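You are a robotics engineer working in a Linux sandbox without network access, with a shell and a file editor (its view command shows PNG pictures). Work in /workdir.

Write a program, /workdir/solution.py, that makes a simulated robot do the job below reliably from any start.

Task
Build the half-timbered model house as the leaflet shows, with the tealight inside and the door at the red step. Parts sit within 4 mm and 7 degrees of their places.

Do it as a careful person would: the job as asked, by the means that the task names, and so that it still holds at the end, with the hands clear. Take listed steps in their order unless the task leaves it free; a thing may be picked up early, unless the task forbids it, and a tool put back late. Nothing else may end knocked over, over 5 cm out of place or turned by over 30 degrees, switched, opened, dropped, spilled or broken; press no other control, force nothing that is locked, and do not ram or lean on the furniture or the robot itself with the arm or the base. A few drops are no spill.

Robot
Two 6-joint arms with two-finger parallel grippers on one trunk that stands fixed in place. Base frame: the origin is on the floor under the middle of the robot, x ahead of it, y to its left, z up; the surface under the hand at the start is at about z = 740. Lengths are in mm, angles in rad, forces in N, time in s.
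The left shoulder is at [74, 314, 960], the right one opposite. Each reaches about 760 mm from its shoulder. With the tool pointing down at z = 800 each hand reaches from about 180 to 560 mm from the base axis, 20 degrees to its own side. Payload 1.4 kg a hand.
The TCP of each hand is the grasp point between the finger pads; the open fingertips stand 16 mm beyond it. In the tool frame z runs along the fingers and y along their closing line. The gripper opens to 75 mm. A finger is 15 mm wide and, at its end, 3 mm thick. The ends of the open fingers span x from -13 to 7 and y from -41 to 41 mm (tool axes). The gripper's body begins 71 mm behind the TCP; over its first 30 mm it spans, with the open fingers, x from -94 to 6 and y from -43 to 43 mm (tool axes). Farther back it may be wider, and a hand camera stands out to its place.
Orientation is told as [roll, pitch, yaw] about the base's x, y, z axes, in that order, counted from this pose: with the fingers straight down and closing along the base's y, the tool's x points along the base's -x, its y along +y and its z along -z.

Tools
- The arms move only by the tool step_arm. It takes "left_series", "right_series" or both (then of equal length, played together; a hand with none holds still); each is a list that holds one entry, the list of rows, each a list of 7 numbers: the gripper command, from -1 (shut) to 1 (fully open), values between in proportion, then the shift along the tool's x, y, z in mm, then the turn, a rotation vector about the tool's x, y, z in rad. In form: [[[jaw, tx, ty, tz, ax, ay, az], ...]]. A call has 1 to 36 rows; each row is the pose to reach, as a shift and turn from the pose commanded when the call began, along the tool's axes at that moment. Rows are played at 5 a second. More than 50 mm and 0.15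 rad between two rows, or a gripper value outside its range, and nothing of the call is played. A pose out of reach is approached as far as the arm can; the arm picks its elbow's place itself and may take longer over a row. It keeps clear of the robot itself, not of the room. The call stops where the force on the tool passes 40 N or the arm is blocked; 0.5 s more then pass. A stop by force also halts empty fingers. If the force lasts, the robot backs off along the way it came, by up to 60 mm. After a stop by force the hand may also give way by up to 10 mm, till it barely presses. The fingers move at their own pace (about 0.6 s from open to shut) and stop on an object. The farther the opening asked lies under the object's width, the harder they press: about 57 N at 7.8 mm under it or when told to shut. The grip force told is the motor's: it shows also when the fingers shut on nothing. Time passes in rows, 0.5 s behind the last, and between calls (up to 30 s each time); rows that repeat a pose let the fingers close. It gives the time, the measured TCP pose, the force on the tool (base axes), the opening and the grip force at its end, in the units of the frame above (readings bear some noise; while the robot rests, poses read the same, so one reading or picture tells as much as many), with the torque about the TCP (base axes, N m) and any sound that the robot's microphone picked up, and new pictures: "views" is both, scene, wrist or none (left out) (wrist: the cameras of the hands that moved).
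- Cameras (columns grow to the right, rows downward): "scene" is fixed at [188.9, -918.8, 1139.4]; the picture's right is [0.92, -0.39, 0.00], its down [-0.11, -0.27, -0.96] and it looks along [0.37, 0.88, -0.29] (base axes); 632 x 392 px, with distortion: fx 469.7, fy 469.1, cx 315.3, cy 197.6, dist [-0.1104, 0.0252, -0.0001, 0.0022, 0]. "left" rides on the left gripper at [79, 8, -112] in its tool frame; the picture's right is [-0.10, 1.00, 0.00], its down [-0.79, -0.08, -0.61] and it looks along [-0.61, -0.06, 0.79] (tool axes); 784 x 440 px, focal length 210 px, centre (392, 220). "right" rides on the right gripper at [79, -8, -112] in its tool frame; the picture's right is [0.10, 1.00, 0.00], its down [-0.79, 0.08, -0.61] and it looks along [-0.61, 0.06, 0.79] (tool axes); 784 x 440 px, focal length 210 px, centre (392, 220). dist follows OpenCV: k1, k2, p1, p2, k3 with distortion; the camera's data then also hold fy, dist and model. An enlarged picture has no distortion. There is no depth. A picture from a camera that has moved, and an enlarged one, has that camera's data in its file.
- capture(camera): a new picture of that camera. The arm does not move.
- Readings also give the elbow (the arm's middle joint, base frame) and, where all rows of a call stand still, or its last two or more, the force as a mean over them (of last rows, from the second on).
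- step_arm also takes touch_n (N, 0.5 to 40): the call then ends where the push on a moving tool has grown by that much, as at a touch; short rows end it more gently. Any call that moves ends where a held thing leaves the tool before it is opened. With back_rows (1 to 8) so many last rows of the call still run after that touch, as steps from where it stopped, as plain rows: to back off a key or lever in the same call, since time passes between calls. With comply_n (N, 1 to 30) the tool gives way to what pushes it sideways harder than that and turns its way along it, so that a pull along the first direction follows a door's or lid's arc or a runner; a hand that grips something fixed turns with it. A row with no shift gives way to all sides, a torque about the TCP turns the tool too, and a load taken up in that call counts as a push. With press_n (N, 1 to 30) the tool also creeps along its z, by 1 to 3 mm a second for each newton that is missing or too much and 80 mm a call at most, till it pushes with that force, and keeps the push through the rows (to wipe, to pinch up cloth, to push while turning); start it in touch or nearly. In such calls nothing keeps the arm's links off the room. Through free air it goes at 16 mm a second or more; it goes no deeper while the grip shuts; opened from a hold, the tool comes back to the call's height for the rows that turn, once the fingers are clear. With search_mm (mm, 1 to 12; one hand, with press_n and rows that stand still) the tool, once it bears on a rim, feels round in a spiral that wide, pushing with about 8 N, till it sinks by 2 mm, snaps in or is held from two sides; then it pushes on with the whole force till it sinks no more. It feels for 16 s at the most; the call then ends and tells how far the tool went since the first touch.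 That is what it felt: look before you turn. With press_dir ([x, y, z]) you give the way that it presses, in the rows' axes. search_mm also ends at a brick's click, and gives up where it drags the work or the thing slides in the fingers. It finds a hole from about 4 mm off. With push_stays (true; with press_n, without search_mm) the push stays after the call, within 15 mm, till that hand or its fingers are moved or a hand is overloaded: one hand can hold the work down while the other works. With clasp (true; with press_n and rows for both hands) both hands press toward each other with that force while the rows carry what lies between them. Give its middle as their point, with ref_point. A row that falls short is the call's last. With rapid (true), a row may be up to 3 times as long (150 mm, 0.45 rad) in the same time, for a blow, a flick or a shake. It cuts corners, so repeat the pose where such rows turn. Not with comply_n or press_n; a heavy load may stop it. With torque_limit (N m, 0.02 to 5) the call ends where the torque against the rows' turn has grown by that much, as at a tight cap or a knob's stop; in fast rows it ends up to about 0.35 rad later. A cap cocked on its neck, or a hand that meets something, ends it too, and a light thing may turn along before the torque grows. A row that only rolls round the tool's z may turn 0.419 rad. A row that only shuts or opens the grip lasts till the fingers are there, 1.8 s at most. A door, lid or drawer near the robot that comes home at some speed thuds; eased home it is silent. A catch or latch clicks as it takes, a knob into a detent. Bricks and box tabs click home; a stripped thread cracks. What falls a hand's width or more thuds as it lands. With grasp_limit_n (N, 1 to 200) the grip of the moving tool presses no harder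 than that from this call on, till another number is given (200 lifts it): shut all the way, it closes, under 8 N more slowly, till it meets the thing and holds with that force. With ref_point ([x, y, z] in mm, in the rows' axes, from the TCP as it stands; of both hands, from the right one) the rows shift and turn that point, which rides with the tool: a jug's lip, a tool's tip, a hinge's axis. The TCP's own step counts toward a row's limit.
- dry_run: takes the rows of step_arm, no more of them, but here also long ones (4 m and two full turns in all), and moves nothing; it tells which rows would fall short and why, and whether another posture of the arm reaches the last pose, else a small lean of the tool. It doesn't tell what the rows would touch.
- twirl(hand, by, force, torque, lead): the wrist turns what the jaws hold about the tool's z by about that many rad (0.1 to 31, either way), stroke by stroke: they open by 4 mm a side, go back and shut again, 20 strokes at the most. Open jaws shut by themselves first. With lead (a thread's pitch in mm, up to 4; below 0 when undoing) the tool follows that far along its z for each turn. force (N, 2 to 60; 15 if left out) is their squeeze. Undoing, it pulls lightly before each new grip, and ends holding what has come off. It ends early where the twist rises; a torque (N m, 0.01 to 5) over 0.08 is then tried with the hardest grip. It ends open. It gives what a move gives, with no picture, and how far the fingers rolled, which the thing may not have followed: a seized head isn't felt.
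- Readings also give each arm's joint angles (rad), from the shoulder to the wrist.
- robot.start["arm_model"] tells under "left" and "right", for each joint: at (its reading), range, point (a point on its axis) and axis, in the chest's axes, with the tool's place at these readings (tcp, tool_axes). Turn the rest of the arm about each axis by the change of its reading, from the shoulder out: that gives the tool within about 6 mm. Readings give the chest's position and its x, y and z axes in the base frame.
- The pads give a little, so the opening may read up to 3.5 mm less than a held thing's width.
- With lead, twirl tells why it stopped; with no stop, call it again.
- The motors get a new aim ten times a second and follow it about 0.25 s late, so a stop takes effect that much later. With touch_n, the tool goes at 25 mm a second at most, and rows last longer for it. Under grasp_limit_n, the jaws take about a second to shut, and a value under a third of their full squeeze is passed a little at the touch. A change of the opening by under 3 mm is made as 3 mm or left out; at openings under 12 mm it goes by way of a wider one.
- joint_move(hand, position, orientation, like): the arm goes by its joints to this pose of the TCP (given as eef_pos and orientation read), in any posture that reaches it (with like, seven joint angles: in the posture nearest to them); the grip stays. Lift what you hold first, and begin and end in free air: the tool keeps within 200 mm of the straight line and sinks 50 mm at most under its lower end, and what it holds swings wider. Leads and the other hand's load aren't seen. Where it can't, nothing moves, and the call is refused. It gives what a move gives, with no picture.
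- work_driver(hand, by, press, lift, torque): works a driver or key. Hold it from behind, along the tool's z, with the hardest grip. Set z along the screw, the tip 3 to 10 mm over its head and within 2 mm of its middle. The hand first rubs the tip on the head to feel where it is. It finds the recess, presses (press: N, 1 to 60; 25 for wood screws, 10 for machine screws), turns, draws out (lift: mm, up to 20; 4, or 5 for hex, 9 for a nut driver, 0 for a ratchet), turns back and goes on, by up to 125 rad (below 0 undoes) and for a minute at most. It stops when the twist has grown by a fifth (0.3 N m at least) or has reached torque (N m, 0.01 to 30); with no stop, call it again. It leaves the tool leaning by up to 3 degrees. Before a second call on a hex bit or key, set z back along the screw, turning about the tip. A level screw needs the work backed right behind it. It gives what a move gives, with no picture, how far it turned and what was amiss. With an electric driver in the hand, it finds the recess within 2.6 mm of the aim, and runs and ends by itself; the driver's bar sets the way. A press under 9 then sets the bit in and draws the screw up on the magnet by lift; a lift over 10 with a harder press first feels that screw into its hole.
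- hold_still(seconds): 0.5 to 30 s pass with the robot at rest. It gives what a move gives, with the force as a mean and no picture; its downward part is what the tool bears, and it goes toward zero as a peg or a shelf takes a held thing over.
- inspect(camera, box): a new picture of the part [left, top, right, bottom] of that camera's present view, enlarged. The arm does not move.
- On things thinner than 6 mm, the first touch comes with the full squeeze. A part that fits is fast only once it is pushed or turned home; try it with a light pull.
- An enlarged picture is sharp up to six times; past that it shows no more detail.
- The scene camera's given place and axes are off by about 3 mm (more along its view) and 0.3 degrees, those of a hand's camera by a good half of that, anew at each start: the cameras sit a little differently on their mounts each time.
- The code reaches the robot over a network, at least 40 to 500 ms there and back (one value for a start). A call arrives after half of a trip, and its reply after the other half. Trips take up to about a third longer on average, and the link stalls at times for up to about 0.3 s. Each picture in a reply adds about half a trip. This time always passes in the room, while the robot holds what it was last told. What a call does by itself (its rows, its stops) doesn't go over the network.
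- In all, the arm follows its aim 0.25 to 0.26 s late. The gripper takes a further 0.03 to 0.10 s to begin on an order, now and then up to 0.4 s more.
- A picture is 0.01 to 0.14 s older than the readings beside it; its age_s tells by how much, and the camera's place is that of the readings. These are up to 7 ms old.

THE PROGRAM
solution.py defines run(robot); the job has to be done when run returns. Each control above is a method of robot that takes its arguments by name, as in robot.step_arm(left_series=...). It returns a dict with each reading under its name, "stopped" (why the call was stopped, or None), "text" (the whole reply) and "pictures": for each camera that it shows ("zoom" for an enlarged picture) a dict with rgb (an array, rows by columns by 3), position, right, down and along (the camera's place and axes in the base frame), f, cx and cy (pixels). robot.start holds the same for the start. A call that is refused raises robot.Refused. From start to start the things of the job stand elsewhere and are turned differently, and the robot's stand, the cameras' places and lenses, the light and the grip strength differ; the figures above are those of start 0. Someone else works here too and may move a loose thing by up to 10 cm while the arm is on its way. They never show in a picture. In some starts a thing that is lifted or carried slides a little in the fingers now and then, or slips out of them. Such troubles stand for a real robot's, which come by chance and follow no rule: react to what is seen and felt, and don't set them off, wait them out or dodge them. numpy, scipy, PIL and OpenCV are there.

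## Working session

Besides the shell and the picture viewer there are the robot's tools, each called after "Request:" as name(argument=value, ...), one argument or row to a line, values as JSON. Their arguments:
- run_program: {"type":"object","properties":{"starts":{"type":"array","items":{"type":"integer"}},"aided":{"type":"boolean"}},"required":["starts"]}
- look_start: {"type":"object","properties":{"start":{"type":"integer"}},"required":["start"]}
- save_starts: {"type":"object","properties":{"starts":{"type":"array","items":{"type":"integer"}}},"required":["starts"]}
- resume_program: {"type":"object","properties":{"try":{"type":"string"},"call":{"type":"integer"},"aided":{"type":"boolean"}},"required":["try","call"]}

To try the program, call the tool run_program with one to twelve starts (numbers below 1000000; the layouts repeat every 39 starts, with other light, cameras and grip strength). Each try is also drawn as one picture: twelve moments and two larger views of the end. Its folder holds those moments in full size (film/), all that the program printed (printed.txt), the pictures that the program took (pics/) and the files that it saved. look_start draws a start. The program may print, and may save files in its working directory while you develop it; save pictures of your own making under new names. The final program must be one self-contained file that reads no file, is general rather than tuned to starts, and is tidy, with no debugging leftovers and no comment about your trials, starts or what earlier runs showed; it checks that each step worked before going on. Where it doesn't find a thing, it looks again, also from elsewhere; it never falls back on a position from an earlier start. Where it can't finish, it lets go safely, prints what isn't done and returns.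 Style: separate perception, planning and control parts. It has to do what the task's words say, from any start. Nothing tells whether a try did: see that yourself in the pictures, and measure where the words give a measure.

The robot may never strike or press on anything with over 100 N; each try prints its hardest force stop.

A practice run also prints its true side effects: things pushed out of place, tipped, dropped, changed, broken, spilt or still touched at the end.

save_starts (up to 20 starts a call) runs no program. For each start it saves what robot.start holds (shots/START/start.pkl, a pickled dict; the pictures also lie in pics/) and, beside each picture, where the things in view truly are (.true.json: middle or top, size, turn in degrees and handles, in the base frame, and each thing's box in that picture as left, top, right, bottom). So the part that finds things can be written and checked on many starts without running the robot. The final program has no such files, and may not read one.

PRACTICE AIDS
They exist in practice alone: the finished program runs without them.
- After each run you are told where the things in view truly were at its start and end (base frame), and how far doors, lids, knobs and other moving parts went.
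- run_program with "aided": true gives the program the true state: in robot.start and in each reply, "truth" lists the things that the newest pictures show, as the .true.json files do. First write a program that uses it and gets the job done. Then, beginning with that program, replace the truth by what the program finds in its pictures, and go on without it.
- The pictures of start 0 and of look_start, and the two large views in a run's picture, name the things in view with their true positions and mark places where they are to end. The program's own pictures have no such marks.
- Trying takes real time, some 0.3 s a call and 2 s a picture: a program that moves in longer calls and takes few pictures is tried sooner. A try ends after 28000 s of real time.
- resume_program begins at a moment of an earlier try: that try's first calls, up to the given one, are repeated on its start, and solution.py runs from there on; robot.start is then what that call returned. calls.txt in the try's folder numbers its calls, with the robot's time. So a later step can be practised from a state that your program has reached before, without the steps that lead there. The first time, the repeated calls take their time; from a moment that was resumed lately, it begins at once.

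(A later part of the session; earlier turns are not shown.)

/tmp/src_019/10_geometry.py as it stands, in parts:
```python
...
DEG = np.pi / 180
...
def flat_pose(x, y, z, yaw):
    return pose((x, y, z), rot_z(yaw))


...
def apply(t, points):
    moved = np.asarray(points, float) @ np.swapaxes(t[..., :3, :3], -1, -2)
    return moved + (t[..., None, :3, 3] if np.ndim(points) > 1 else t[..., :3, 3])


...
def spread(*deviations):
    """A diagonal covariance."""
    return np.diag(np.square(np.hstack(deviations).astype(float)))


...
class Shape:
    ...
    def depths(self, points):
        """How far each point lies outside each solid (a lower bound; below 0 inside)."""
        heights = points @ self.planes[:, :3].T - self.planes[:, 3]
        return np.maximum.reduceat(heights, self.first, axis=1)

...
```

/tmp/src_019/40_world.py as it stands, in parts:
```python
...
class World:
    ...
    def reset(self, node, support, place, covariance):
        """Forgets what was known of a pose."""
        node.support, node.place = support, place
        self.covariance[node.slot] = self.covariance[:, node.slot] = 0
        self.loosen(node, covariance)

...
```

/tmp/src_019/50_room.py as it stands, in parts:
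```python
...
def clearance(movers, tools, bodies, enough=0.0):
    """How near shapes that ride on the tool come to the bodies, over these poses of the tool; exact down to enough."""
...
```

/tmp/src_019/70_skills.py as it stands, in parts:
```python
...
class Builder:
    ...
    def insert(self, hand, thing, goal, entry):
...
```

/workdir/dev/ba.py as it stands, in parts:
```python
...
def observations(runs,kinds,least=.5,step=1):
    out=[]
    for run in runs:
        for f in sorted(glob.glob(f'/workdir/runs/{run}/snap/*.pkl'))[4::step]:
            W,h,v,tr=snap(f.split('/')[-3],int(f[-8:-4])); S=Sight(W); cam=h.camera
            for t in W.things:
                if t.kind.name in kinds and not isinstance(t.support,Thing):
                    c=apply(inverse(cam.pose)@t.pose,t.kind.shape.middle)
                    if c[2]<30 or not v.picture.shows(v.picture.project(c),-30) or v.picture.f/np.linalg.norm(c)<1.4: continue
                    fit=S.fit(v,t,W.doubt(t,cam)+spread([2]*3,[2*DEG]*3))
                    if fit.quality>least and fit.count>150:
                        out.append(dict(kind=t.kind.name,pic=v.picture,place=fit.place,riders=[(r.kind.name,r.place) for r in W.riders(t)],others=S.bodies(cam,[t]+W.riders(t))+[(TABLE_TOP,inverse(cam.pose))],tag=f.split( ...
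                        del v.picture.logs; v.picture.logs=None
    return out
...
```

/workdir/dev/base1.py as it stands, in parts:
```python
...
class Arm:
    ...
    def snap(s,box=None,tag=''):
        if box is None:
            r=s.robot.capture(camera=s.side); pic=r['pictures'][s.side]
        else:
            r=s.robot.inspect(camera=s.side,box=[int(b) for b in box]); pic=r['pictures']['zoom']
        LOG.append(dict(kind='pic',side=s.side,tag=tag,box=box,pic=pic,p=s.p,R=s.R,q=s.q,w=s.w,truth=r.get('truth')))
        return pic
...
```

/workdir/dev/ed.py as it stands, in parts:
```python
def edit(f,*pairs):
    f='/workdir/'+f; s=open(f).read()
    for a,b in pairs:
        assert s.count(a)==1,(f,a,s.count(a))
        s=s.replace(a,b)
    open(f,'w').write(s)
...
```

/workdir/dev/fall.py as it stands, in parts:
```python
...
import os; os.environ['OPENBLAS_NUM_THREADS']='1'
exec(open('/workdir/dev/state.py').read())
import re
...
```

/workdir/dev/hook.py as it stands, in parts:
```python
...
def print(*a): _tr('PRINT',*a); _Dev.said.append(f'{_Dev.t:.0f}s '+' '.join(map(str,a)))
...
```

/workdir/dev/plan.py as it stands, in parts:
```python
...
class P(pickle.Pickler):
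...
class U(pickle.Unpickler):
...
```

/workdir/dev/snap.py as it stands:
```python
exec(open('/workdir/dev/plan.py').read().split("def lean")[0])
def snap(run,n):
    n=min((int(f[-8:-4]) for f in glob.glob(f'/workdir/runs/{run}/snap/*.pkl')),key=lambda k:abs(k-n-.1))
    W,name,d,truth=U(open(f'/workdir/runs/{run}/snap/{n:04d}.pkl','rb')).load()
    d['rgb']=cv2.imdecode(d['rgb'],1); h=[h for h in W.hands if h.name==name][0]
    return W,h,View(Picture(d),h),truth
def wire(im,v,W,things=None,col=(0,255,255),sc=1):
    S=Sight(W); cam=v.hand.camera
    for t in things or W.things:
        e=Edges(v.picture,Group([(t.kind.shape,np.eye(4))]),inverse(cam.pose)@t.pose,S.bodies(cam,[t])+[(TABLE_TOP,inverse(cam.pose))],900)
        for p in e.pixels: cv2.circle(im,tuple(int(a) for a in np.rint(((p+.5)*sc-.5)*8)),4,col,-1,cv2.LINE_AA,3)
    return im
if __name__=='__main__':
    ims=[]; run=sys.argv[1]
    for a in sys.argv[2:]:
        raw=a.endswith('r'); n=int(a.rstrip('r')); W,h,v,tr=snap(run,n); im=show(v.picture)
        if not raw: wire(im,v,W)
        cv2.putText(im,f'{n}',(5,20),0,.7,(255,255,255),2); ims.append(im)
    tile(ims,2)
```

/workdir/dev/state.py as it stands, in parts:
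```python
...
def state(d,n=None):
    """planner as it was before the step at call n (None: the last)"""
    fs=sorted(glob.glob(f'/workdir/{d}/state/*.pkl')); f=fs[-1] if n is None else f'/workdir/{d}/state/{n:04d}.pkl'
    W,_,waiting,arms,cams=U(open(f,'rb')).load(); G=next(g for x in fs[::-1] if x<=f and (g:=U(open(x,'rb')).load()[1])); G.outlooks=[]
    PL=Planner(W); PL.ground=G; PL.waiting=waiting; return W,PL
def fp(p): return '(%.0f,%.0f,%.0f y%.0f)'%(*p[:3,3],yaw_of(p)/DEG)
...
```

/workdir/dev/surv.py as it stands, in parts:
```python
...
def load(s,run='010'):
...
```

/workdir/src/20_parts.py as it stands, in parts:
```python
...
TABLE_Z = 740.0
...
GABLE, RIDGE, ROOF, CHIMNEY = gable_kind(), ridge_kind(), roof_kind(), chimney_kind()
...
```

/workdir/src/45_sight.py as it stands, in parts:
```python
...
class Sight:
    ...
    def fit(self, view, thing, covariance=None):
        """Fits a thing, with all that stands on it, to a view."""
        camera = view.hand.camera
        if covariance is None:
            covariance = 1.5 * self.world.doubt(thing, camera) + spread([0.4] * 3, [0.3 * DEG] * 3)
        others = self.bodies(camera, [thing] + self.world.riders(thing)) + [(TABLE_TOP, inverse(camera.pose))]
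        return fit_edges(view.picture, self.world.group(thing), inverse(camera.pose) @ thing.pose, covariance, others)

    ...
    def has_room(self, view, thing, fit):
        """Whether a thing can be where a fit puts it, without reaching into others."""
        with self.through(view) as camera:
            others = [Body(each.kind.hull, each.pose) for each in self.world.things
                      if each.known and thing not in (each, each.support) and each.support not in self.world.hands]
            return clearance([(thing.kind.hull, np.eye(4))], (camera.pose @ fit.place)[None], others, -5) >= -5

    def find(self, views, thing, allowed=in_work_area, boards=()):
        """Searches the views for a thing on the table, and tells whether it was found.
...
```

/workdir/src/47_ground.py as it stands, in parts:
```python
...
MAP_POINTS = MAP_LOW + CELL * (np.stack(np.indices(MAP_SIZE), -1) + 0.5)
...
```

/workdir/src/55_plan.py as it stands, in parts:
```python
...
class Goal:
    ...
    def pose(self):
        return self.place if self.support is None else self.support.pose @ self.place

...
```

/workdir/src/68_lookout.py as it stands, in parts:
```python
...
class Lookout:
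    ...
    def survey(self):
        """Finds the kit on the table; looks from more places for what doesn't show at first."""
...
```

```bash
cd /workdir && cat > /tmp/e1.py <<'E'
exec(open('dev/ed.py').read())
edit('src/45_sight.py',
('''            return clearance([(thing.kind.hull, np.eye(4))], (camera.pose @ fit.place)[None], others, -5) >= -5
''','''            place = camera.pose @ fit.place
        if any(body.shape.depths(apply(body.back @ place, thing.kind.shape.middle)[None]).min() < 0 for body in others):
            return False
        return clearance([(thing.kind.hull, np.eye(4))], place[None], others, -5) >= -5
'''))
E
python /tmp/e1.py; cp -r cache /tmp/cache_old; cat > /tmp/t39.py <<'E'
exec(open('/workdir/dev/plan.py').read().split("def lean")[0])
for s in map(int,sys.argv[1:]):
    W0,G0=U(open(f'/tmp/cache_old/w{s}.pkl','rb')).load()
    W,V=load(s); t0=time.time(); S,out=survey(W,V); txt=''
    for (t,ok,dt) in out:
        olds=[o for o in W0.things if o.kind is t.kind]
        d=min(np.linalg.norm(o.pose[:3,3]-t.pose[:3,3]) for o in olds)
        if not ok or d>3: txt+=f' {t.kind.name} ok={ok} d={d:.0f} at {t.pose[:3,3].round()}'
    print(s,txt or 'same',f'{time.time()-t0:.0f}s',flush=True)
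E
(python /tmp/t39.py $(seq 0 2 38) > /tmp/a.txt 2>&1 &) ; python /tmp/t39.py $(seq 1 2 37) > /tmp/b.txt 2>&1; sleep 15; cat /tmp/a.txt /tmp/b.txt | sort -n | tr '\n' ';'
```

```text
        ~~~~^^^;        ~~~~^^^;    W,V=load(s); t0=time.time(); S,out=survey(W,V); txt='';    W,V=load(s); t0=time.time(); S,out=survey(W,V); txt='';  File "/tmp/t39.py", line 4, in <module>;  File "/tmp/t39.py", line 4, in <module>;  File "<string>", line 3, in load;  File "<string>", line 3, in load;0  roof half ok=True d=6 at [634. 368. 745.] roof half ok=True d=6 at [ 606. -206.  745.] 10s;FileNotFoundError: [Errno 2] No such file or directory: '/workdir/runs/010_start12/log.pkl';FileNotFoundError: [Errno 2] No such file or directory: '/workdir/runs/010_start13/log.pkl';Traceback (most recent call last):;Traceback (most recent call last):;1  panel rack ok=True d=4 at [415. 313. 740.] post rack ok=True d=4 at [414. 502. 740.] timber frame ok=True d=5 at [ 272. -121.  740.] roof half ok=True d=9 at [ 564. -203.  745.] roof half ok=True d=8 at [626. 330. 745.] gable ok=True d=4 at [ 392. -313.  740.] gable ok=True d=5 at [ 756. -350.  740.] ridge beam ok=True d=5 at [588.  81. 746.] chimney ok=True d=5 at [669. -48. 740.] tealight ok=True d=5 at [677.  80. 740.] 9s;2  roof half ok=True d=5 at [673. 353. 745.] roof half ok=True d=5 at [ 637. -170.  745.] chimney ok=True d=3 at [ 510. -509.  740.] 9s;3  gable ok=True d=3 at [ 757. -402.  740.] 8s;4  plinth ok=True d=3 at [460. -27. 740.] panel rack ok=True d=5 at [524. 202. 740.] post rack ok=True d=5 at [353. 311. 740.] timber frame ok=True d=5 at [ 485. -271.  740.] roof half ok=True d=7 at [719. 311. 745.] roof half ok=True d=7 at [ 627. -288.  745.] gable ok=True d=4 at [ 714. -364.  740.] ridge beam ok=True d=4 at [626. -40. 746.] chimney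 ok=True d=4 at [ 306. -177.  740.] tealight ok=True d=4 at [640. 147. 740.] 7s;5  roof half ok=True d=5 at [ 611. -219.  745.] roof half ok=True d=4 at [626. 287. 745.] gable ok=True d=4 at [ 655. -476.  740.] 7s;6  timber frame ok=True d=5 at [ 307. -186.  740.] roof half ok=True d=7 at [ 523. -288.  745.] roof half ok=True d=7 at [708. 298. 745.] gable ok=True d=5 at [ 741. -408.  740.] chimney ok=True d=4 at [ 536. -533.  740.] tealight ok=True d=4 at [685.   1. 740.] 8s;7  timber frame ok=True d=3 at [ 314. -321.  740.] roof half ok=True d=6 at [ 532. -380.  745.] roof half ok=True d=5 at [635. 220. 745.] 7s;8  timber frame ok=True d=4 at [ 363. -273.  740.] roof half ok=True d=7 at [ 537. -264.  745.] roof half ok=True d=8 at [629. 242. 745.] chimney ok=True d=3 at [ 578. -465.  740.] tealight ok=True d=4 at [646.  -4. 740.] 8s;9 same 7s;10 same 8s;11  timber frame ok=True d=3 at [ 506. -271.  740.] roof half ok=True d=5 at [697. 238. 745.] roof half ok=True d=6 at [ 706. -298.  745.] 7s;
```

```bash
cd /workdir && cat > /tmp/t39.py <<'E'
exec(open('/workdir/dev/state.py').read())
dirs={}
for d in sorted(glob.glob('runs/01[4-9]_start*')):
    if len(glob.glob(d+'/snap/*.pkl'))>5: dirs[int(d.split('start')[1])%39]=d
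for s in sorted(dirs)[int(sys.argv[1])::2]:
    d=dirs[s]; fs=sorted(glob.glob(d+'/snap/*.pkl'))[:4]
    try:
        W0=U(open(sorted(glob.glob(d+'/state/*.pkl'))[0],'rb')).load()[0]
        V=[]; W=None
        for f in fs[::-1]:
            Wk,h,v,tr=snap(d[5:],int(f[-8:-4]))
            if W is None: W=Wk
            v.hand=[x for x in W.hands if x.name==h.name][0]; V.insert(0,v)
    except Exception as e: print(s,d,'ERR',repr(e)[:60]); continue
    S=Sight(W); txt=''; t0=time.time()
    for t,o in zip(W.things,W0.things):
        if t.support is None:
            ok=S.find(V,t); dd=min(np.linalg.norm(o.pose[:3,3]-t.pose[:3,3]) for o in W0.things if o.kind is t.kind)
            if not ok or dd>10: txt+=f' {t.kind.name} ok={ok} d={dd:.0f} at {t.pose[:3,3].round()}'
    print(s,d[5:],txt or 'same',flush=True)
E
(python /tmp/t39.py 0 > /tmp/a.txt 2>&1 &) ; python /tmp/t39.py 1 > /tmp/b.txt 2>&1; sleep 15; cat /tmp/a.txt /tmp/b.txt | sort -n | tr '\n' ';'
```

```text
1 018_start40 same;2 019_start80 same;3 019_start81 same;4 019_start43 same;5 018_start44 same;6 019_start84 same;7 019_start85 same;8 019_start86 same;9 018_start48 same;10 016_start10 same;11 018_start50 same;12 018_start51 same;13 019_start52 same;16 017_start16 same;17 017_start17 same;18 017_start18 same;19 017_start19 same;20 019_start59 same;21 runs/015_start21 ERR IndexError('list index out of range');22 017_start22 same;23 runs/015_start23 ERR IndexError('list index out of range');24 runs/015_start24 ERR IndexError('list index out of range');25 runs/015_start25 ERR IndexError('list index out of range');26 019_start65 same;27 016_start27 same;28 017_start28 same;29 016_start29 same;30 016_start30 same;31 019_start70 same;32 019_start71  tealight ok=True d=5791 at [765. -44. 740.];33 016_start33 same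;34 016_start34  gable ok=True d=20 at [ 646. -429.  740.];35 019_start74 same;36 017_start36 same;37 017_start37 same;38 017_start38  chimney ok=True d=5763 at [ 336. -394.  740.];
```

```bash
cd /workdir && cat > /tmp/t40.py <<'E'
exec(open('/workdir/dev/state.py').read())
W,G=U(open('cache/w38.pkl','rb')).load()
t=[t for t in W.things if t.kind is CHIMNEY][0]; W.reset(t,None,flat_pose(336,-394,740,131*DEG),spread(1,1,.1,.001,.001,.01))
m=np.hypot(*(MAP_POINTS-[336,-394]).transpose(2,0,1))<40; G.heights[m]=TABLE_Z
P(open('cache/w38.pkl','wb')).dump((W,G))
d='016_start34'
for n in (3,6,8,10):
    W,h,v,tr=snap(d,n)
W0=U(open(sorted(glob.glob('runs/'+d+'/state/*.pkl'))[0],'rb')).load()[0]
print([fp(t.pose) for t in W0.things if t.kind is GABLE],[x for x in tr if 'gable' in x['name']])
print(sorted(glob.glob('runs/'+d+'/state/*.pkl'))[0])
E
python /tmp/t40.py; cat build.sh; (timeout 560 python dev/mock.py 8 g9m2=slide g3m2=drop > /tmp/m8.txt 2>&1 &); timeout 500 python dev/plan.py 38 - | tail -n 3
```

```text
['(407,-383,740 y72)', '(666,-436,740 y65)'] [{'name': 'house gable', 'centre': [401.0, -382.0, 777.0], 'size': [20.0, 160.0, 74.0], 'yaw': -108.0, 'tilt': 0, 'foot_top_z': [740.0, 814.0]}]
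runs/016_start34/state/0010.pkl
#!/bin/bash
# ./build.sh [extra dev files...]  -> solution.py
cd /workdir; : > solution.py; first=1
for f in src/*.py "$@"; do [ $first = 1 ] || printf '\n\n' >> solution.py; first=0; cat $f >> solution.py; done
python3 -m py_compile solution.py
38: (420,106,-107)->(316,121,177) lllll 36s | teL2 coL0 coL0 coL0 coL0 waL0 waL0 plL1 plL1 brL1 brL0 wiL1 doL1 tiR0 gaR1 gaR4~15 riL7~45 roR1 ro>L1 roL0 chR1 45s
```

```bash
cd /workdir && cat src/55_plan.py
```

```text
# ======================================================================
# Planning: which hand takes a part how, and the ways to and from it
# ======================================================================

LEANS = np.r_[-70:-40:5, -40:40:10, 40:71:5] * DEG
SIDE_LEANS = np.r_[-90, -80, 80, 90] * DEG  # for parts that can come to lie on a side
SLACK_TURNS = np.array([-45, -30, -15, 15, 30, 45]) * DEG  # the closing fingers turn a loose part
SLACK_TILTS = np.array([-9, -6, -3, 3, 6, 9]) * DEG  # a racked part gives way in its slot
REGRASP_COST = 2.5
OUT_OF_REACH = 12.0  # what a place costs at which a hand can't work
ENTRY_GAP = 3.0
HAND_CORNERS = np.vstack([PALM.corners, CAMERA_MOUNT.corners])


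class Goal:
    """A pose for a part on a support (None: the table), which guides it over the given depth."""

    def __init__(self, support, place, depth, final=False):
        self.support, self.place, self.depth, self.final = support, place, depth, final

    @property
    def pose(self):
        return self.place if self.support is None else self.support.pose @ self.place

    @property
    def way_out(self):
        return self.pose[:3, 2] if self.depth else UP

    def variants(self, kind):
        return [Goal(self.support, self.place @ turn, self.depth, self.final) for turn in kind.turns]


class Grips:
    """Ways to hold a kind of part: the tool's poses in the part's frame, with widths and costs."""

    def __init__(self, kind):
        rows = [(point, angle - np.pi / 2 + flip, lean, width, cost)
                for point, angle, width, cost in kind.holds for flip in (0, np.pi)
                for lean in np.r_[LEANS, SIDE_LEANS if kind.falls and width > 10 else []]]
        self.pads, rolls, leans, self.widths, self.costs = (np.array(column, float) for column in zip(*rows))
        turns = rot_z(rolls) @ rot_y(leans) @ FINGERS_DOWN
        self.tools = pose(self.pads - PAD * turns[:, :, 2], turns)
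        self.bearings = np.unique(np.round(np.c_[rolls, leans], 3), axis=0, return_inverse=True)[1].ravel()
        self.makeshift = self.costs >= MAKESHIFT
        self.usual = (np.round(leans / DEG) % 10 == 0) & (self.costs < 0.39)
        self.plain = self.usual & (np.round(leans / DEG) % 20 == 0) & (np.round(rolls / DEG) % 45 == 0)
        self.costs += 0.7 * np.minimum(np.abs(leans) / (45 * DEG), 1.6) ** 2


grips_for = functools.cache(Grips)


def guided_depth(thing):
    """How far a thing has to be drawn out of where it is."""
    if thing.support is None:
        return 0.0
    return thing.kind.depth if thing.support.kind is PLINTH else RACK_DEPTH


def slack_turns(kind):
    """The angles by which the closing fingers may have to turn a loose part, with their costs."""
    return [(0.0, 0.0)] + [(angle, 1.5 + 4.2 * (abs(angle) / kind.slack) ** 1.4) for angle in SLACK_TURNS if abs(angle) < kind.slack + DEG]


def posture_costs(hand, tools, margin=0.0):
    """The cost of reaching each tool pose; infinite where the arm can't."""
    q = joints_for(tools, hand.side)
    costs = np.full(q.shape[:-1], np.inf)
    near = joint_room(q) > -0.12
    q = q[near]
    room = joint_room(q - hand.error_at(q)) - margin
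    costs[near] = np.where(room > 0, 1.5 * np.maximum(1 - room / 0.4, 0) ** 2 + 0.4 * (q[:, 4] - np.pi / 2) ** 2, np.inf)
    return costs


def free_height(depth):
    """About how far a part that is guided over this depth has to rise to be carried off."""
    return depth + (45 if depth > 50 else 18)


def station_costs(room, tools, ways, depth):
    """Rough costs of working at these tool poses, with a part that is guided along the ways."""
    costs = posture_costs(room.hand, shifted(tools, ways * free_height(depth)))
    near = np.isfinite(costs)
    corners = apply(tools[near], HAND_CORNERS)
    clear = (corners[..., 2] - look_up(room.heights, corners)).min(-1) > 0
    clear &= room.link_headroom(chain(joints_for(tools[near], room.hand.side), room.hand.side)[0]) > -8
    costs[near] = np.where(clear, (costs[near] + posture_costs(room.hand, tools[near])) / 2, np.inf)
    return costs


def costs_at_rests(room, kind, rests, wanted, slack=0.0):
    """Rough costs of working at each rest with each of the wanted grips."""
    places = np.reshape([rest.pose for rest in rests], (-1, 1, 4, 4))
    places = pose(places[..., :3, 3], rot_z(slack) @ places[..., :3, :3])
    return station_costs(room, places @ grips_for(kind).tools[wanted], UP, 0)


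def least_at_rests(rooms, kind, rests, grip_costs):
    """The least rough cost at each rest, given what each grip costs with each hand."""
    return np.hstack([costs_at_rests(room, kind, rests, np.isfinite(costs)) + costs[np.isfinite(costs)]
                      for room, costs in zip(rooms, grip_costs)]).min(1, initial=np.inf)


def tightness(distance, least):
    return np.inf if distance < least else 1.5 * max(0.0, 1 - distance / NEAR) ** 2


class Leg:
    """Corners of a way from a station into free air, as shifts of the tool, and the hand's opening on it."""

    def __init__(self, cost=np.inf, corners=(), opening=FULL_OPENING):
        self.cost, self.corners, self.opening = cost, corners, opening


def empty_leg(room, part, tool, openings, stick=()):
    """The best way for the hand, bare or with a stick, to a part that stands in the room, or away from it."""
    across = tool[:3, 1]
    upward = UP if stick else unit(UP - across * across[2])
    directions = [-tool[:3, 2]] + ([upward] if upward @ tool[:3, 2] > -0.97 else [])
    best, crowded = Leg(), room.including(part)
    for (opening, cost), direction in itertools.product(openings, directions):
        bodies = hand_bodies(opening)
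        ends, rest = bodies[:2] + list(stick), bodies[2:]
        way = cost < best.cost and crowded.way_to_free_air(tool, np.zeros(3), direction, cover_of(ends + rest), 30)
        if not way:
            continue
        tools = shifted(tool, way[0][1::2])
        cost += np.linalg.norm(way[0][-1]) / 400
        cost += tightness(min(room.floor_clearance(rest, tools), clearance(rest, tools, crowded.bodies)), 3.5)
        if cost < best.cost and min(room.floor_clearance(ends, tools), clearance(ends, tools, [part])) > 0.4:
            cost += tightness(clearance(ends, tools, room.bodies), 2.0)
            if cost < best.cost:
                best = Leg(cost, [way[0][-1]], opening)
    return best


def laden_leg(room, kind, grip, width, tool, depth):
    """The best way for a hand with a part in it between free air and the part's seat."""
    held = [(kind.hull, inverse(grip))]
    movers = hand_bodies(width)
    out = (tool @ inverse(grip))[:3, 2] if depth else UP
    home = unit((arm_base(room.hand.side) - tool[:3, 3]) * [1, 1, 0])
    guided = out * (depth + ENTRY_GAP)
    for cost, direction in ((0.0, out), (0.2, unit(UP + 0.5 * home)), (0.4, unit(UP + 1.5 * home))):
        way = room.way_to_free_air(tool, guided, direction, cover_of(movers + held), 10)
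        if not way:
            continue
        offsets, entry = way
        tools = shifted(tool, offsets)
        if cost and clearance(held, tools[entry + 1::2], room.bodies) < 1.2:
            continue
        cost += tightness(min(room.floor_clearance(movers[2:], tools[:1]), clearance(movers[2:], tools[::2], room.bodies)), 3.5)
        cost += tightness(clearance(movers[:2], tools[::2], room.bodies), 2.0)
        if np.isfinite(cost):
            return Leg(cost, [guided, offsets[-1]], width)
    return Leg()


class Taking:
    """A hand takes a part: the grip that it ends with, and the tool's pose on the part as it lies."""

    def __init__(self, room, kind, place, depth, grip, station, width, cost):
        self.hand, self.grip, self.station, self.width = room.hand, grip, station, width
        tool = place @ station
        slack = gap(grip, station)[1]
        gaps = (FULL_OPENING,) if slack > 12 * DEG else (24, 14)
        self.approach = empty_leg(room, Body(kind.hull, place), tool,
                                  [(min(width + extra, FULL_OPENING), 0.6 * k) for k, extra in enumerate(gaps)])
        self.lift = laden_leg(room, kind, grip, width, tool, depth) if np.isfinite(self.approach.cost) else Leg()
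        self.cost = cost + self.approach.cost + self.lift.cost


class Setting:
    """A hand sets a part down at a goal."""

    def __init__(self, room, kind, goal, grip, width, cost=0.0):
        self.hand, self.goal, self.grip = room.hand, goal, grip
        tool = goal.pose @ grip
        self.entry = laden_leg(room, kind, grip, width, tool, goal.depth)
        openings = [(min(width + extra, FULL_OPENING), 0.4 * k) for k, extra in enumerate((18, 11))]
        self.retreat = empty_leg(room, Body(kind.hull, goal.pose), tool, openings) if np.isfinite(self.entry.cost) else Leg()
        self.cost = cost + self.entry.cost + self.retreat.cost


class Takings:
    """All ways for one hand to take a part that lies at a given pose, checked only when asked for."""

    def __init__(self, room, kind, place, depth, slack=True):
        self.room, self.kind, self.place, self.depth = room, kind, place, depth
        self.grips = grips = grips_for(kind)
        tweaks = [(rot_exp(place[2, :3] * angle), cost) for angle, cost in slack_turns(kind) if slack and depth == 0 or not angle]
        if slack and depth == RACK_DEPTH:
            along = np.cross(grips.tools[:, :3, 1], UP)
            tweaks += [(Rotation.from_rotvec(along * angle).as_matrix(), 0.3 + (angle / (4.5 * DEG)) ** 2) for angle in SLACK_TILTS]
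        self.stations = np.array([turned_about(grips.tools, grips.pads, turn) for turn, _ in tweaks])
        self.rough = station_costs(room, place @ self.stations, place[:3, 2] if depth else UP, depth)
        self.rough += grips.costs + np.array([cost for _, cost in tweaks])[:, None]
        self.costs = self.rough.min(0)
        self.checked = {}

    def check(self, number):
        """The best real taking with this grip; its cost replaces the rough one."""
        if number not in self.checked:
            grips = self.grips
            tries = [Taking(self.room, self.kind, self.place, self.depth, grips.tools[number], self.stations[k, number],
                            grips.widths[number], self.rough[k, number])
                     for k in np.argsort(self.rough[:, number])[:2] if np.isfinite(self.rough[k, number])]
            self.checked[number] = min(tries, key=lambda each: each.cost)
            self.costs[number] = self.checked[number].cost
        return self.checked[number]

    def least_cost(self, most=6):
        for _ in range(most):
            if np.isinf(self.costs.min()) or self.costs.argmin() in self.checked:
                break
            self.check(self.costs.argmin())
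        return min((each.cost for each in self.checked.values()), default=np.inf)

    def narrowed(self):
        """Drops all grips but some of different bearings that pass the check, and gives the costs."""
        costs, bearings = np.full_like(self.costs, np.inf), set()
        for number in np.argsort(self.costs)[:np.isfinite(self.costs).sum()]:
            if len(bearings) == 20 or len(self.checked) > (70 if self.place[2, 2] > 0.99 else 400):
                break
            if self.grips.bearings[number] not in bearings and np.isfinite(self.check(number).cost):
                costs[number] = self.costs[number]
                bearings.add(self.grips.bearings[number])
        self.costs = costs
        return costs


class Settings:
    """All ways for one hand to set a part down at a goal, checked only when asked for."""

    def __init__(self, room, kind, goal, wanted=slice(None)):
        self.room, self.kind, self.goals, self.grips = room, kind, goal.variants(kind), grips_for(kind)
        tools = np.array([each.pose for each in self.goals])[:, None] @ self.grips.tools[wanted]
        self.costs = np.full((len(self.goals), len(self.grips.tools)), np.inf)
        self.costs[:, wanted] = station_costs(room, tools, goal.way_out, goal.depth)
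        self.costs[:, self.grips.makeshift & goal.final] = np.inf
        self.checked = {}

    def check(self, turn, number):
        if (turn, number) not in self.checked:
            self.checked[turn, number] = Setting(self.room, self.kind, self.goals[turn], self.grips.tools[number],
                                                 self.grips.widths[number], self.costs[turn, number])
            self.costs[turn, number] = self.checked[turn, number].cost
        return self.checked[turn, number]

    def narrowed(self):
        """Drops all grips but some of different bearings that pass the check, and gives the least cost of each."""
        totals, costs, bearings = self.costs + self.grips.costs, np.full_like(self.costs, np.inf), set()
        for turn, number in zip(*np.unravel_index(np.argsort(totals, None)[:np.isfinite(totals).sum()], totals.shape)):
            if len(bearings) == 20 or len(self.checked) > 70:
                break
            if self.grips.bearings[number] not in bearings and np.isfinite(self.check(turn, number).cost):
                costs[turn, number] = self.costs[turn, number]
                bearings.add(self.grips.bearings[number])
        self.costs = costs
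        return costs.min(0)


class Transfer:
    def __init__(self, taking=None, setting=None):
        self.taking, self.setting, self.thing = taking, setting, None
        self.cost = np.inf if taking is None else taking.cost + setting.cost


def rough_cost(pairs):
    return min((takings.costs + settings.costs).min() for takings, settings in pairs)


def best_transfer(pairs, most=60, limit=np.inf):
    """The cheapest transfer among pairs of takings and settings of the same hand."""
    best = Transfer()
    for _ in range(most):
        totals = [takings.costs + settings.costs for takings, settings in pairs]
        pick = int(np.argmin([total.min() for total in totals]))
        if totals[pick].min() >= min(best.cost - 0.5, limit):
            break
        (takings, settings), (turn, number) = pairs[pick], np.unravel_index(totals[pick].argmin(), totals[pick].shape)
        if np.isfinite(takings.check(number).cost):
            best = min(best, Transfer(takings.check(number), settings.check(turn, number)), key=lambda each: each.cost)
    return best


class Planner:
    def __init__(self, world):
        self.world, self.ground, self.rng = world, None, np.random.default_rng(0)
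        self.waiting = {}  # for each hand, the joint angles at which it waits while the other works

    def standing(self, without=()):
        """The robot's stand and the things, but for some; those in a hand or lost don't count."""
        return [Body(STAND, np.eye(4))] + [Body(thing.kind.hull, thing.pose) for thing in self.world.things
                                           if thing not in without and thing.support not in self.world.hands and thing.known]

    def loose_parts(self):
        return [thing for thing in self.world.things if thing.support is None and thing.known and thing.kind.holds]

    def free_table(self, bodies, overhang):
        """How far each cell of the map lies from these bodies, from foreign things and from the table's edge."""
        return np.minimum(distance_within(Room(None, self.ground.heights, bodies).heights <= TABLE_Z),
                          self.ground.inland + overhang)

    def room(self, hand, without=(), other_joints=()):
        """The room for one hand, without some things; the other arm waits, or stands in each of the given postures."""
        other, = (each for each in self.world.hands if each is not hand)
        bodies = self.standing(without) + [Body(PILLAR, pose(arm_base(other.side)))]
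        movers = [(HAND_BERTH, np.eye(4))] + [(thing.kind.hull, thing.place) for thing in self.world.riders(other)]
        for joints in other_joints or [self.waiting[other]]:
            points, _, tool = chain(joints, other.side)
            bodies += [Body(shape, tool @ inner) for shape, inner in movers]
            bodies += [Body(LINK_BERTH, pose(centre)) for centre in link_balls(points)]
        return Room(hand, self.ground.heights, bodies)

    def takings(self, thing):
        return [Takings(self.room(hand, [thing]), thing.kind, thing.pose, guided_depth(thing)) for hand in self.world.hands]

    @staticmethod
    def pairs(all_takings, goal):
        return [(takings, Settings(takings.room, takings.kind, goal, np.isfinite(takings.costs))) for takings in all_takings]

    def next_transfer(self, things, goals):
        """Which of the like things to move next, toward which of the goals, and how; None if there is no way."""
        kind, takings = things[0].kind, [self.takings(thing) for thing in things]
        pairs = [[self.pairs(each, goal) for goal in goals] for each in takings]
        to_take = [min(OUT_OF_REACH, *(each.costs.min() for each in both)) for both in takings]
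        to_set = [min(OUT_OF_REACH, *((Settings(each.room, kind, goal).costs + each.grips.costs).min() for each in takings[0]))
                  for goal in goals]
        rough = np.minimum([[rough_cost(each) for each in row] for row in pairs], np.add.outer(to_take, to_set) + 2 * REGRASP_COST)
        matched = sorted(zip(*linear_sum_assignment(rough ** 2)), key=lambda match: rough[match])
        best = Transfer()
        for i, j in matched:
            transfer = best_transfer(pairs[i][j], limit=best.cost)
            if transfer.cost < best.cost:
                best, transfer.thing = transfer, things[i]
            if best.cost < 2 * REGRASP_COST:
                return best
        others = sorted(set(np.ndindex(rough.shape)) - set(matched), key=lambda match: rough[match])
        for i, j in matched + others[:4] * (best.thing is None):
            transfer = best_transfer(pairs[i][j])
            cost, transfer = min((transfer.cost, transfer), self.regrasp(things[i], takings[i], goals[j], best.cost), key=lambda each: each[0])
            if cost < best.cost:
                transfer.thing = things[i]
                return transfer
        return best if best.thing else None

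    def rests_for(self, thing, bodies):
        """Goals at which a part can be left for a new grip: in a rack, upright on the table, or lying as it has fallen."""
        kind, loose = thing.kind, thing.support is None
        racks = [(rack, place) for rack in self.world.things for racked, place in RACKED.get(rack.kind, ())
                 if np.allclose(racked.hull.high[:2], kind.hull.high[:2]) and kind.depth == racked.depth]
        turns = np.arange(0, 4, 1 if kind.stand else 2) * np.pi / 2
        rests = [Goal(rack, place @ pose(rotation=rot_z(turn)), RACK_DEPTH) for rack, place in racks for turn in turns
                 if all(gap(rider.place, place)[0] > 15 for rider in self.world.riders(rack) if rider is not thing)]
        if not racks or loose and not kind.stand:
            rests += self.table_rests(kind, bodies)
        if loose and thing.pose[2, 2] < 0.9 and kind.falls:
            sides = [fall @ turn[:3, :3] for fall in kind.falls for turn in kind.turns]
            rests += self.table_rests(kind, bodies, max(sides, key=lambda side: side[2] @ thing.pose[2, :3]))
        return rests

    def table_rests(self, kind, bodies, turn=np.eye(3)):
        """Free spots on the table, with as many in a narrow nook as in a like patch of open room."""
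        free, count = self.free_table(bodies, 3), 80000
        places = pose(self.rng.uniform((200, -620, 0), (720, 620, 0), (count, 3)), rot_z(self.rng.uniform(-np.pi, np.pi, count)))
        places = places @ kind.lying(turn, TABLE_Z)
        places = places[look_up(free, apply(places, kind.hull.solids[0].corners)).min(1) > 15]
        _, patches, crowds = np.unique(np.round(spot_of(places) / 50), return_inverse=True, return_counts=True)
        places = places[np.argsort(self.rng.random(len(places)) * crowds[patches])[:3000]]
        return [Goal(None, place, 0.0) for place in places[look_up(free, apply(places, kind.hull.cover)).min(1) > 15]]

    def shortlist(self, costs, count):
        """The numbers of some low costs: the lowest first, and then more and more widely picked ones."""
        luck = self.rng.gumbel(size=len(costs))
        picks = np.concatenate([np.argsort(costs - weight * luck)[:count // 3] for weight in (0, 0.3, 1)])
        return [number for number in dict.fromkeys(picks) if np.isfinite(costs[number])]

    def regrasp(self, thing, takings, goal, limit=np.inf):
        """The cost of reaching a goal by way of one rest, or else of a few, and the transfer to the first."""
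        kind, rests = thing.kind, self.rests_for(thing, self.standing([thing]))
        grips, rooms = grips_for(kind), [each.room for each in takings]
        finals = [Settings(room, kind, goal) for room in rooms]
        there = least_at_rests(rooms, kind, rests, [each.narrowed() for each in takings])
        onward = least_at_rests(rooms, kind, rests, [each.narrowed() + grips.costs for each in finals]) + REGRASP_COST
        best = limit, Transfer()
        for k in self.shortlist(there + onward, 18):
            if there[k] + onward[k] < best[0] - 1.5:
                first = best_transfer(self.pairs(takings, rests[k]), 12)
                second = [(Takings(each.room, kind, rests[k].pose, rests[k].depth, False), each) for each in finals]
                if first.cost < best[0]:
                    onward[k] = REGRASP_COST + best_transfer(second, 20).cost
                    best = min(best, (first.cost + onward[k], first), key=lambda each: each[0])
        if np.isinf(best[0]) and np.isfinite(there).any() and np.isfinite(onward).any():
            links = [np.hstack([costs_at_rests(room, kind, rests, grips.usual, angle) + grips.costs[grips.usual] / 2 for room in rooms])
                     + cost for angle, cost in slack_turns(kind)]
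            leaving, coming = np.min(links, 0), links[0]
            onward = (leaving + (coming + onward[:, None]).min(0)).min(1) + REGRASP_COST
            for _ in range(2):
                onward = np.minimum(onward, (leaving + (coming + onward[:, None]).min(0)).min(1) + REGRASP_COST)
            for k in self.shortlist(there + onward, 45):
                first = best_transfer(self.pairs(takings, rests[k]), 12)
                if np.isfinite(first.cost):
                    return first.cost + onward[k], first
        return best

    def clearing(self, thing, kept_free):
        """A transfer that takes a part off some room that is needed, to where it is easy to take again."""
        kind, takings = thing.kind, self.takings(thing)
        grips, rests = grips_for(kind), self.rests_for(thing, self.standing([thing]) + kept_free)
        later = [each.room.including(kept_free[-1]) for each in takings]
        there = least_at_rests([each.room for each in takings], kind, rests, [each.narrowed() for each in takings])
        again = least_at_rests(later, kind, rests, [np.where(grips.plain, grips.costs, np.inf)] * 2)
        best = Transfer()
        for k in self.shortlist(there + np.minimum(again, 8), 12):
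            transfer = best_transfer(self.pairs(takings, rests[k]), 12)
            if transfer.cost < best.cost:
                transfer.cost += min(Takings(room, kind, transfer.setting.goal.pose, 0.0, False).least_cost() for room in later)
                best = min(best, transfer, key=lambda each: each.cost)
        best.thing = thing
        return best if np.isfinite(best.cost) else None

    def setting_for(self, hand, thing, goals):
        """The best way to set down a held thing as it now sits in the fingers."""
        room, grip = self.room(hand), inverse(thing.place)
        costs = np.array([station_costs(room, (goal.pose @ grip)[None], goal.way_out, goal.depth)[0] for goal in goals])
        tries = [Setting(room, thing.kind, goals[k], grip, hand.opening, costs[k]) for k in self.shortlist(costs, 24)]
        return min((each for each in tries if np.isfinite(each.cost)), key=lambda each: each.cost, default=None)
```

```bash
cd /workdir && sleep 240; cat /tmp/m8.txt | tail -n 5; grep -E "SHOVE|TAKE|SET|PRINT|SEARCH|FOUND|STOPPED|DONE" mock/8/trace.txt | cut -c1-150 | uniq -f2 | tail -n 50
```

```text
built 4 t 263 pics 48 cpu 102 | 259s Setback: there is no way to build the corner post in. | 259s Setback: there is no way to build the corner post in. | 263s Not built in: corner post, wall post, wall post, plaster panel, plaster panel, brick panel, brick panel, window panel, door panel, timber frame, gable, gable, ridge beam, roof half, roof half, chimney.
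truly on plinth: 4
  12.0 c10  SHOVE plinth right (378,-25,740 y15) -> (319,-44,740 y-3) lean 0
  41.6 c28  SHOVED (318,-43,740 y-6) off [-1 1] -4
  41.6 c28  TAKE tealight left (641,-3,740 y-41) cost 1.4 lean 45 slack 0 grip [0.0 0.0 19.0] cpu 31
  60.0 c38  SET tealight (318,-43,764 y-96) cost 1.0 lean 45 
  77.6 c51  DONE tealight [0.1 0.0 -0.0][0.0 -0.1 -0.0]
  77.6 c51  TAKE corner post left (403,385,757 y-105) cost 0.3 lean 0 slack 0 grip [0.0 0.0 60.0] cpu 38
  92.0 c58  SET corner post (250,11,764 y-96) cost 0.2 lean 0 
 112.4 c72  DONE corner post [-0.0 0.1 -0.1][0.0 0.0 0.3]
 112.4 c72  TAKE corner post left (418,435,757 y-15) cost 0.2 lean 10 slack 0 grip [0.0 0.0 60.0] cpu 44
 125.8 c79  SET corner post (240,-79,764 y-6) cost 0.2 lean 10 
 130.2 c80  STOPPED the held thing left the tool
 130.2 c80  PRINT Setback: the left arm stopped: the held thing left the tool.
 130.2 c80  SEARCH corner post (241,-79,797 y-6)
 143.4 c88  FOUND corner post (275,-144,750 y174) up [1.0 -0.0 0.0]
 143.4 c88  TAKE corner post left (518,409,757 y-15) cost 0.2 lean 10 slack 0 grip [0.0 0.0 60.0] cpu 53
 162.6 c99  SET corner post (241,-79,764 y-6) cost 0.2 lean 10 
 184.4 c113 DONE corner post [0.1 0.0 -0.0][0.1 -0.1 0.2]
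 184.4 c113 TAKE corner post left (469,422,757 y-105) cost 0.3 lean 20 slack 0 grip [0.0 0.0 60.0] cpu 60
 198.0 c120 SET corner post (390,-96,764 y84) cost 0.2 lean 20 
 223.9 c138 DONE corner post [0.3 0.0 0.0][-0.1 -0.2 -0.0]
 223.9 c138 TAKE timber frame right (357,-274,740 y-158) cost 0.1 lean 10 slack 0 grip [0.0 0.0 11.5] cpu 72
 239.9 c146 SET timber frame (287,121,740 y1) cost 0.6 lean 10 REST
 259.2 c155 DONE timber frame [0.8 1.3 0.0][0.0 0.0 0.1]
 259.2 c155 PRINT Setback: there is no way to build the corner post in.
 263.4 c156 PRINT Not built in: corner post, wall post, wall post, plaster panel, plaster panel, brick panel, brick panel, window panel, door panel, t
```

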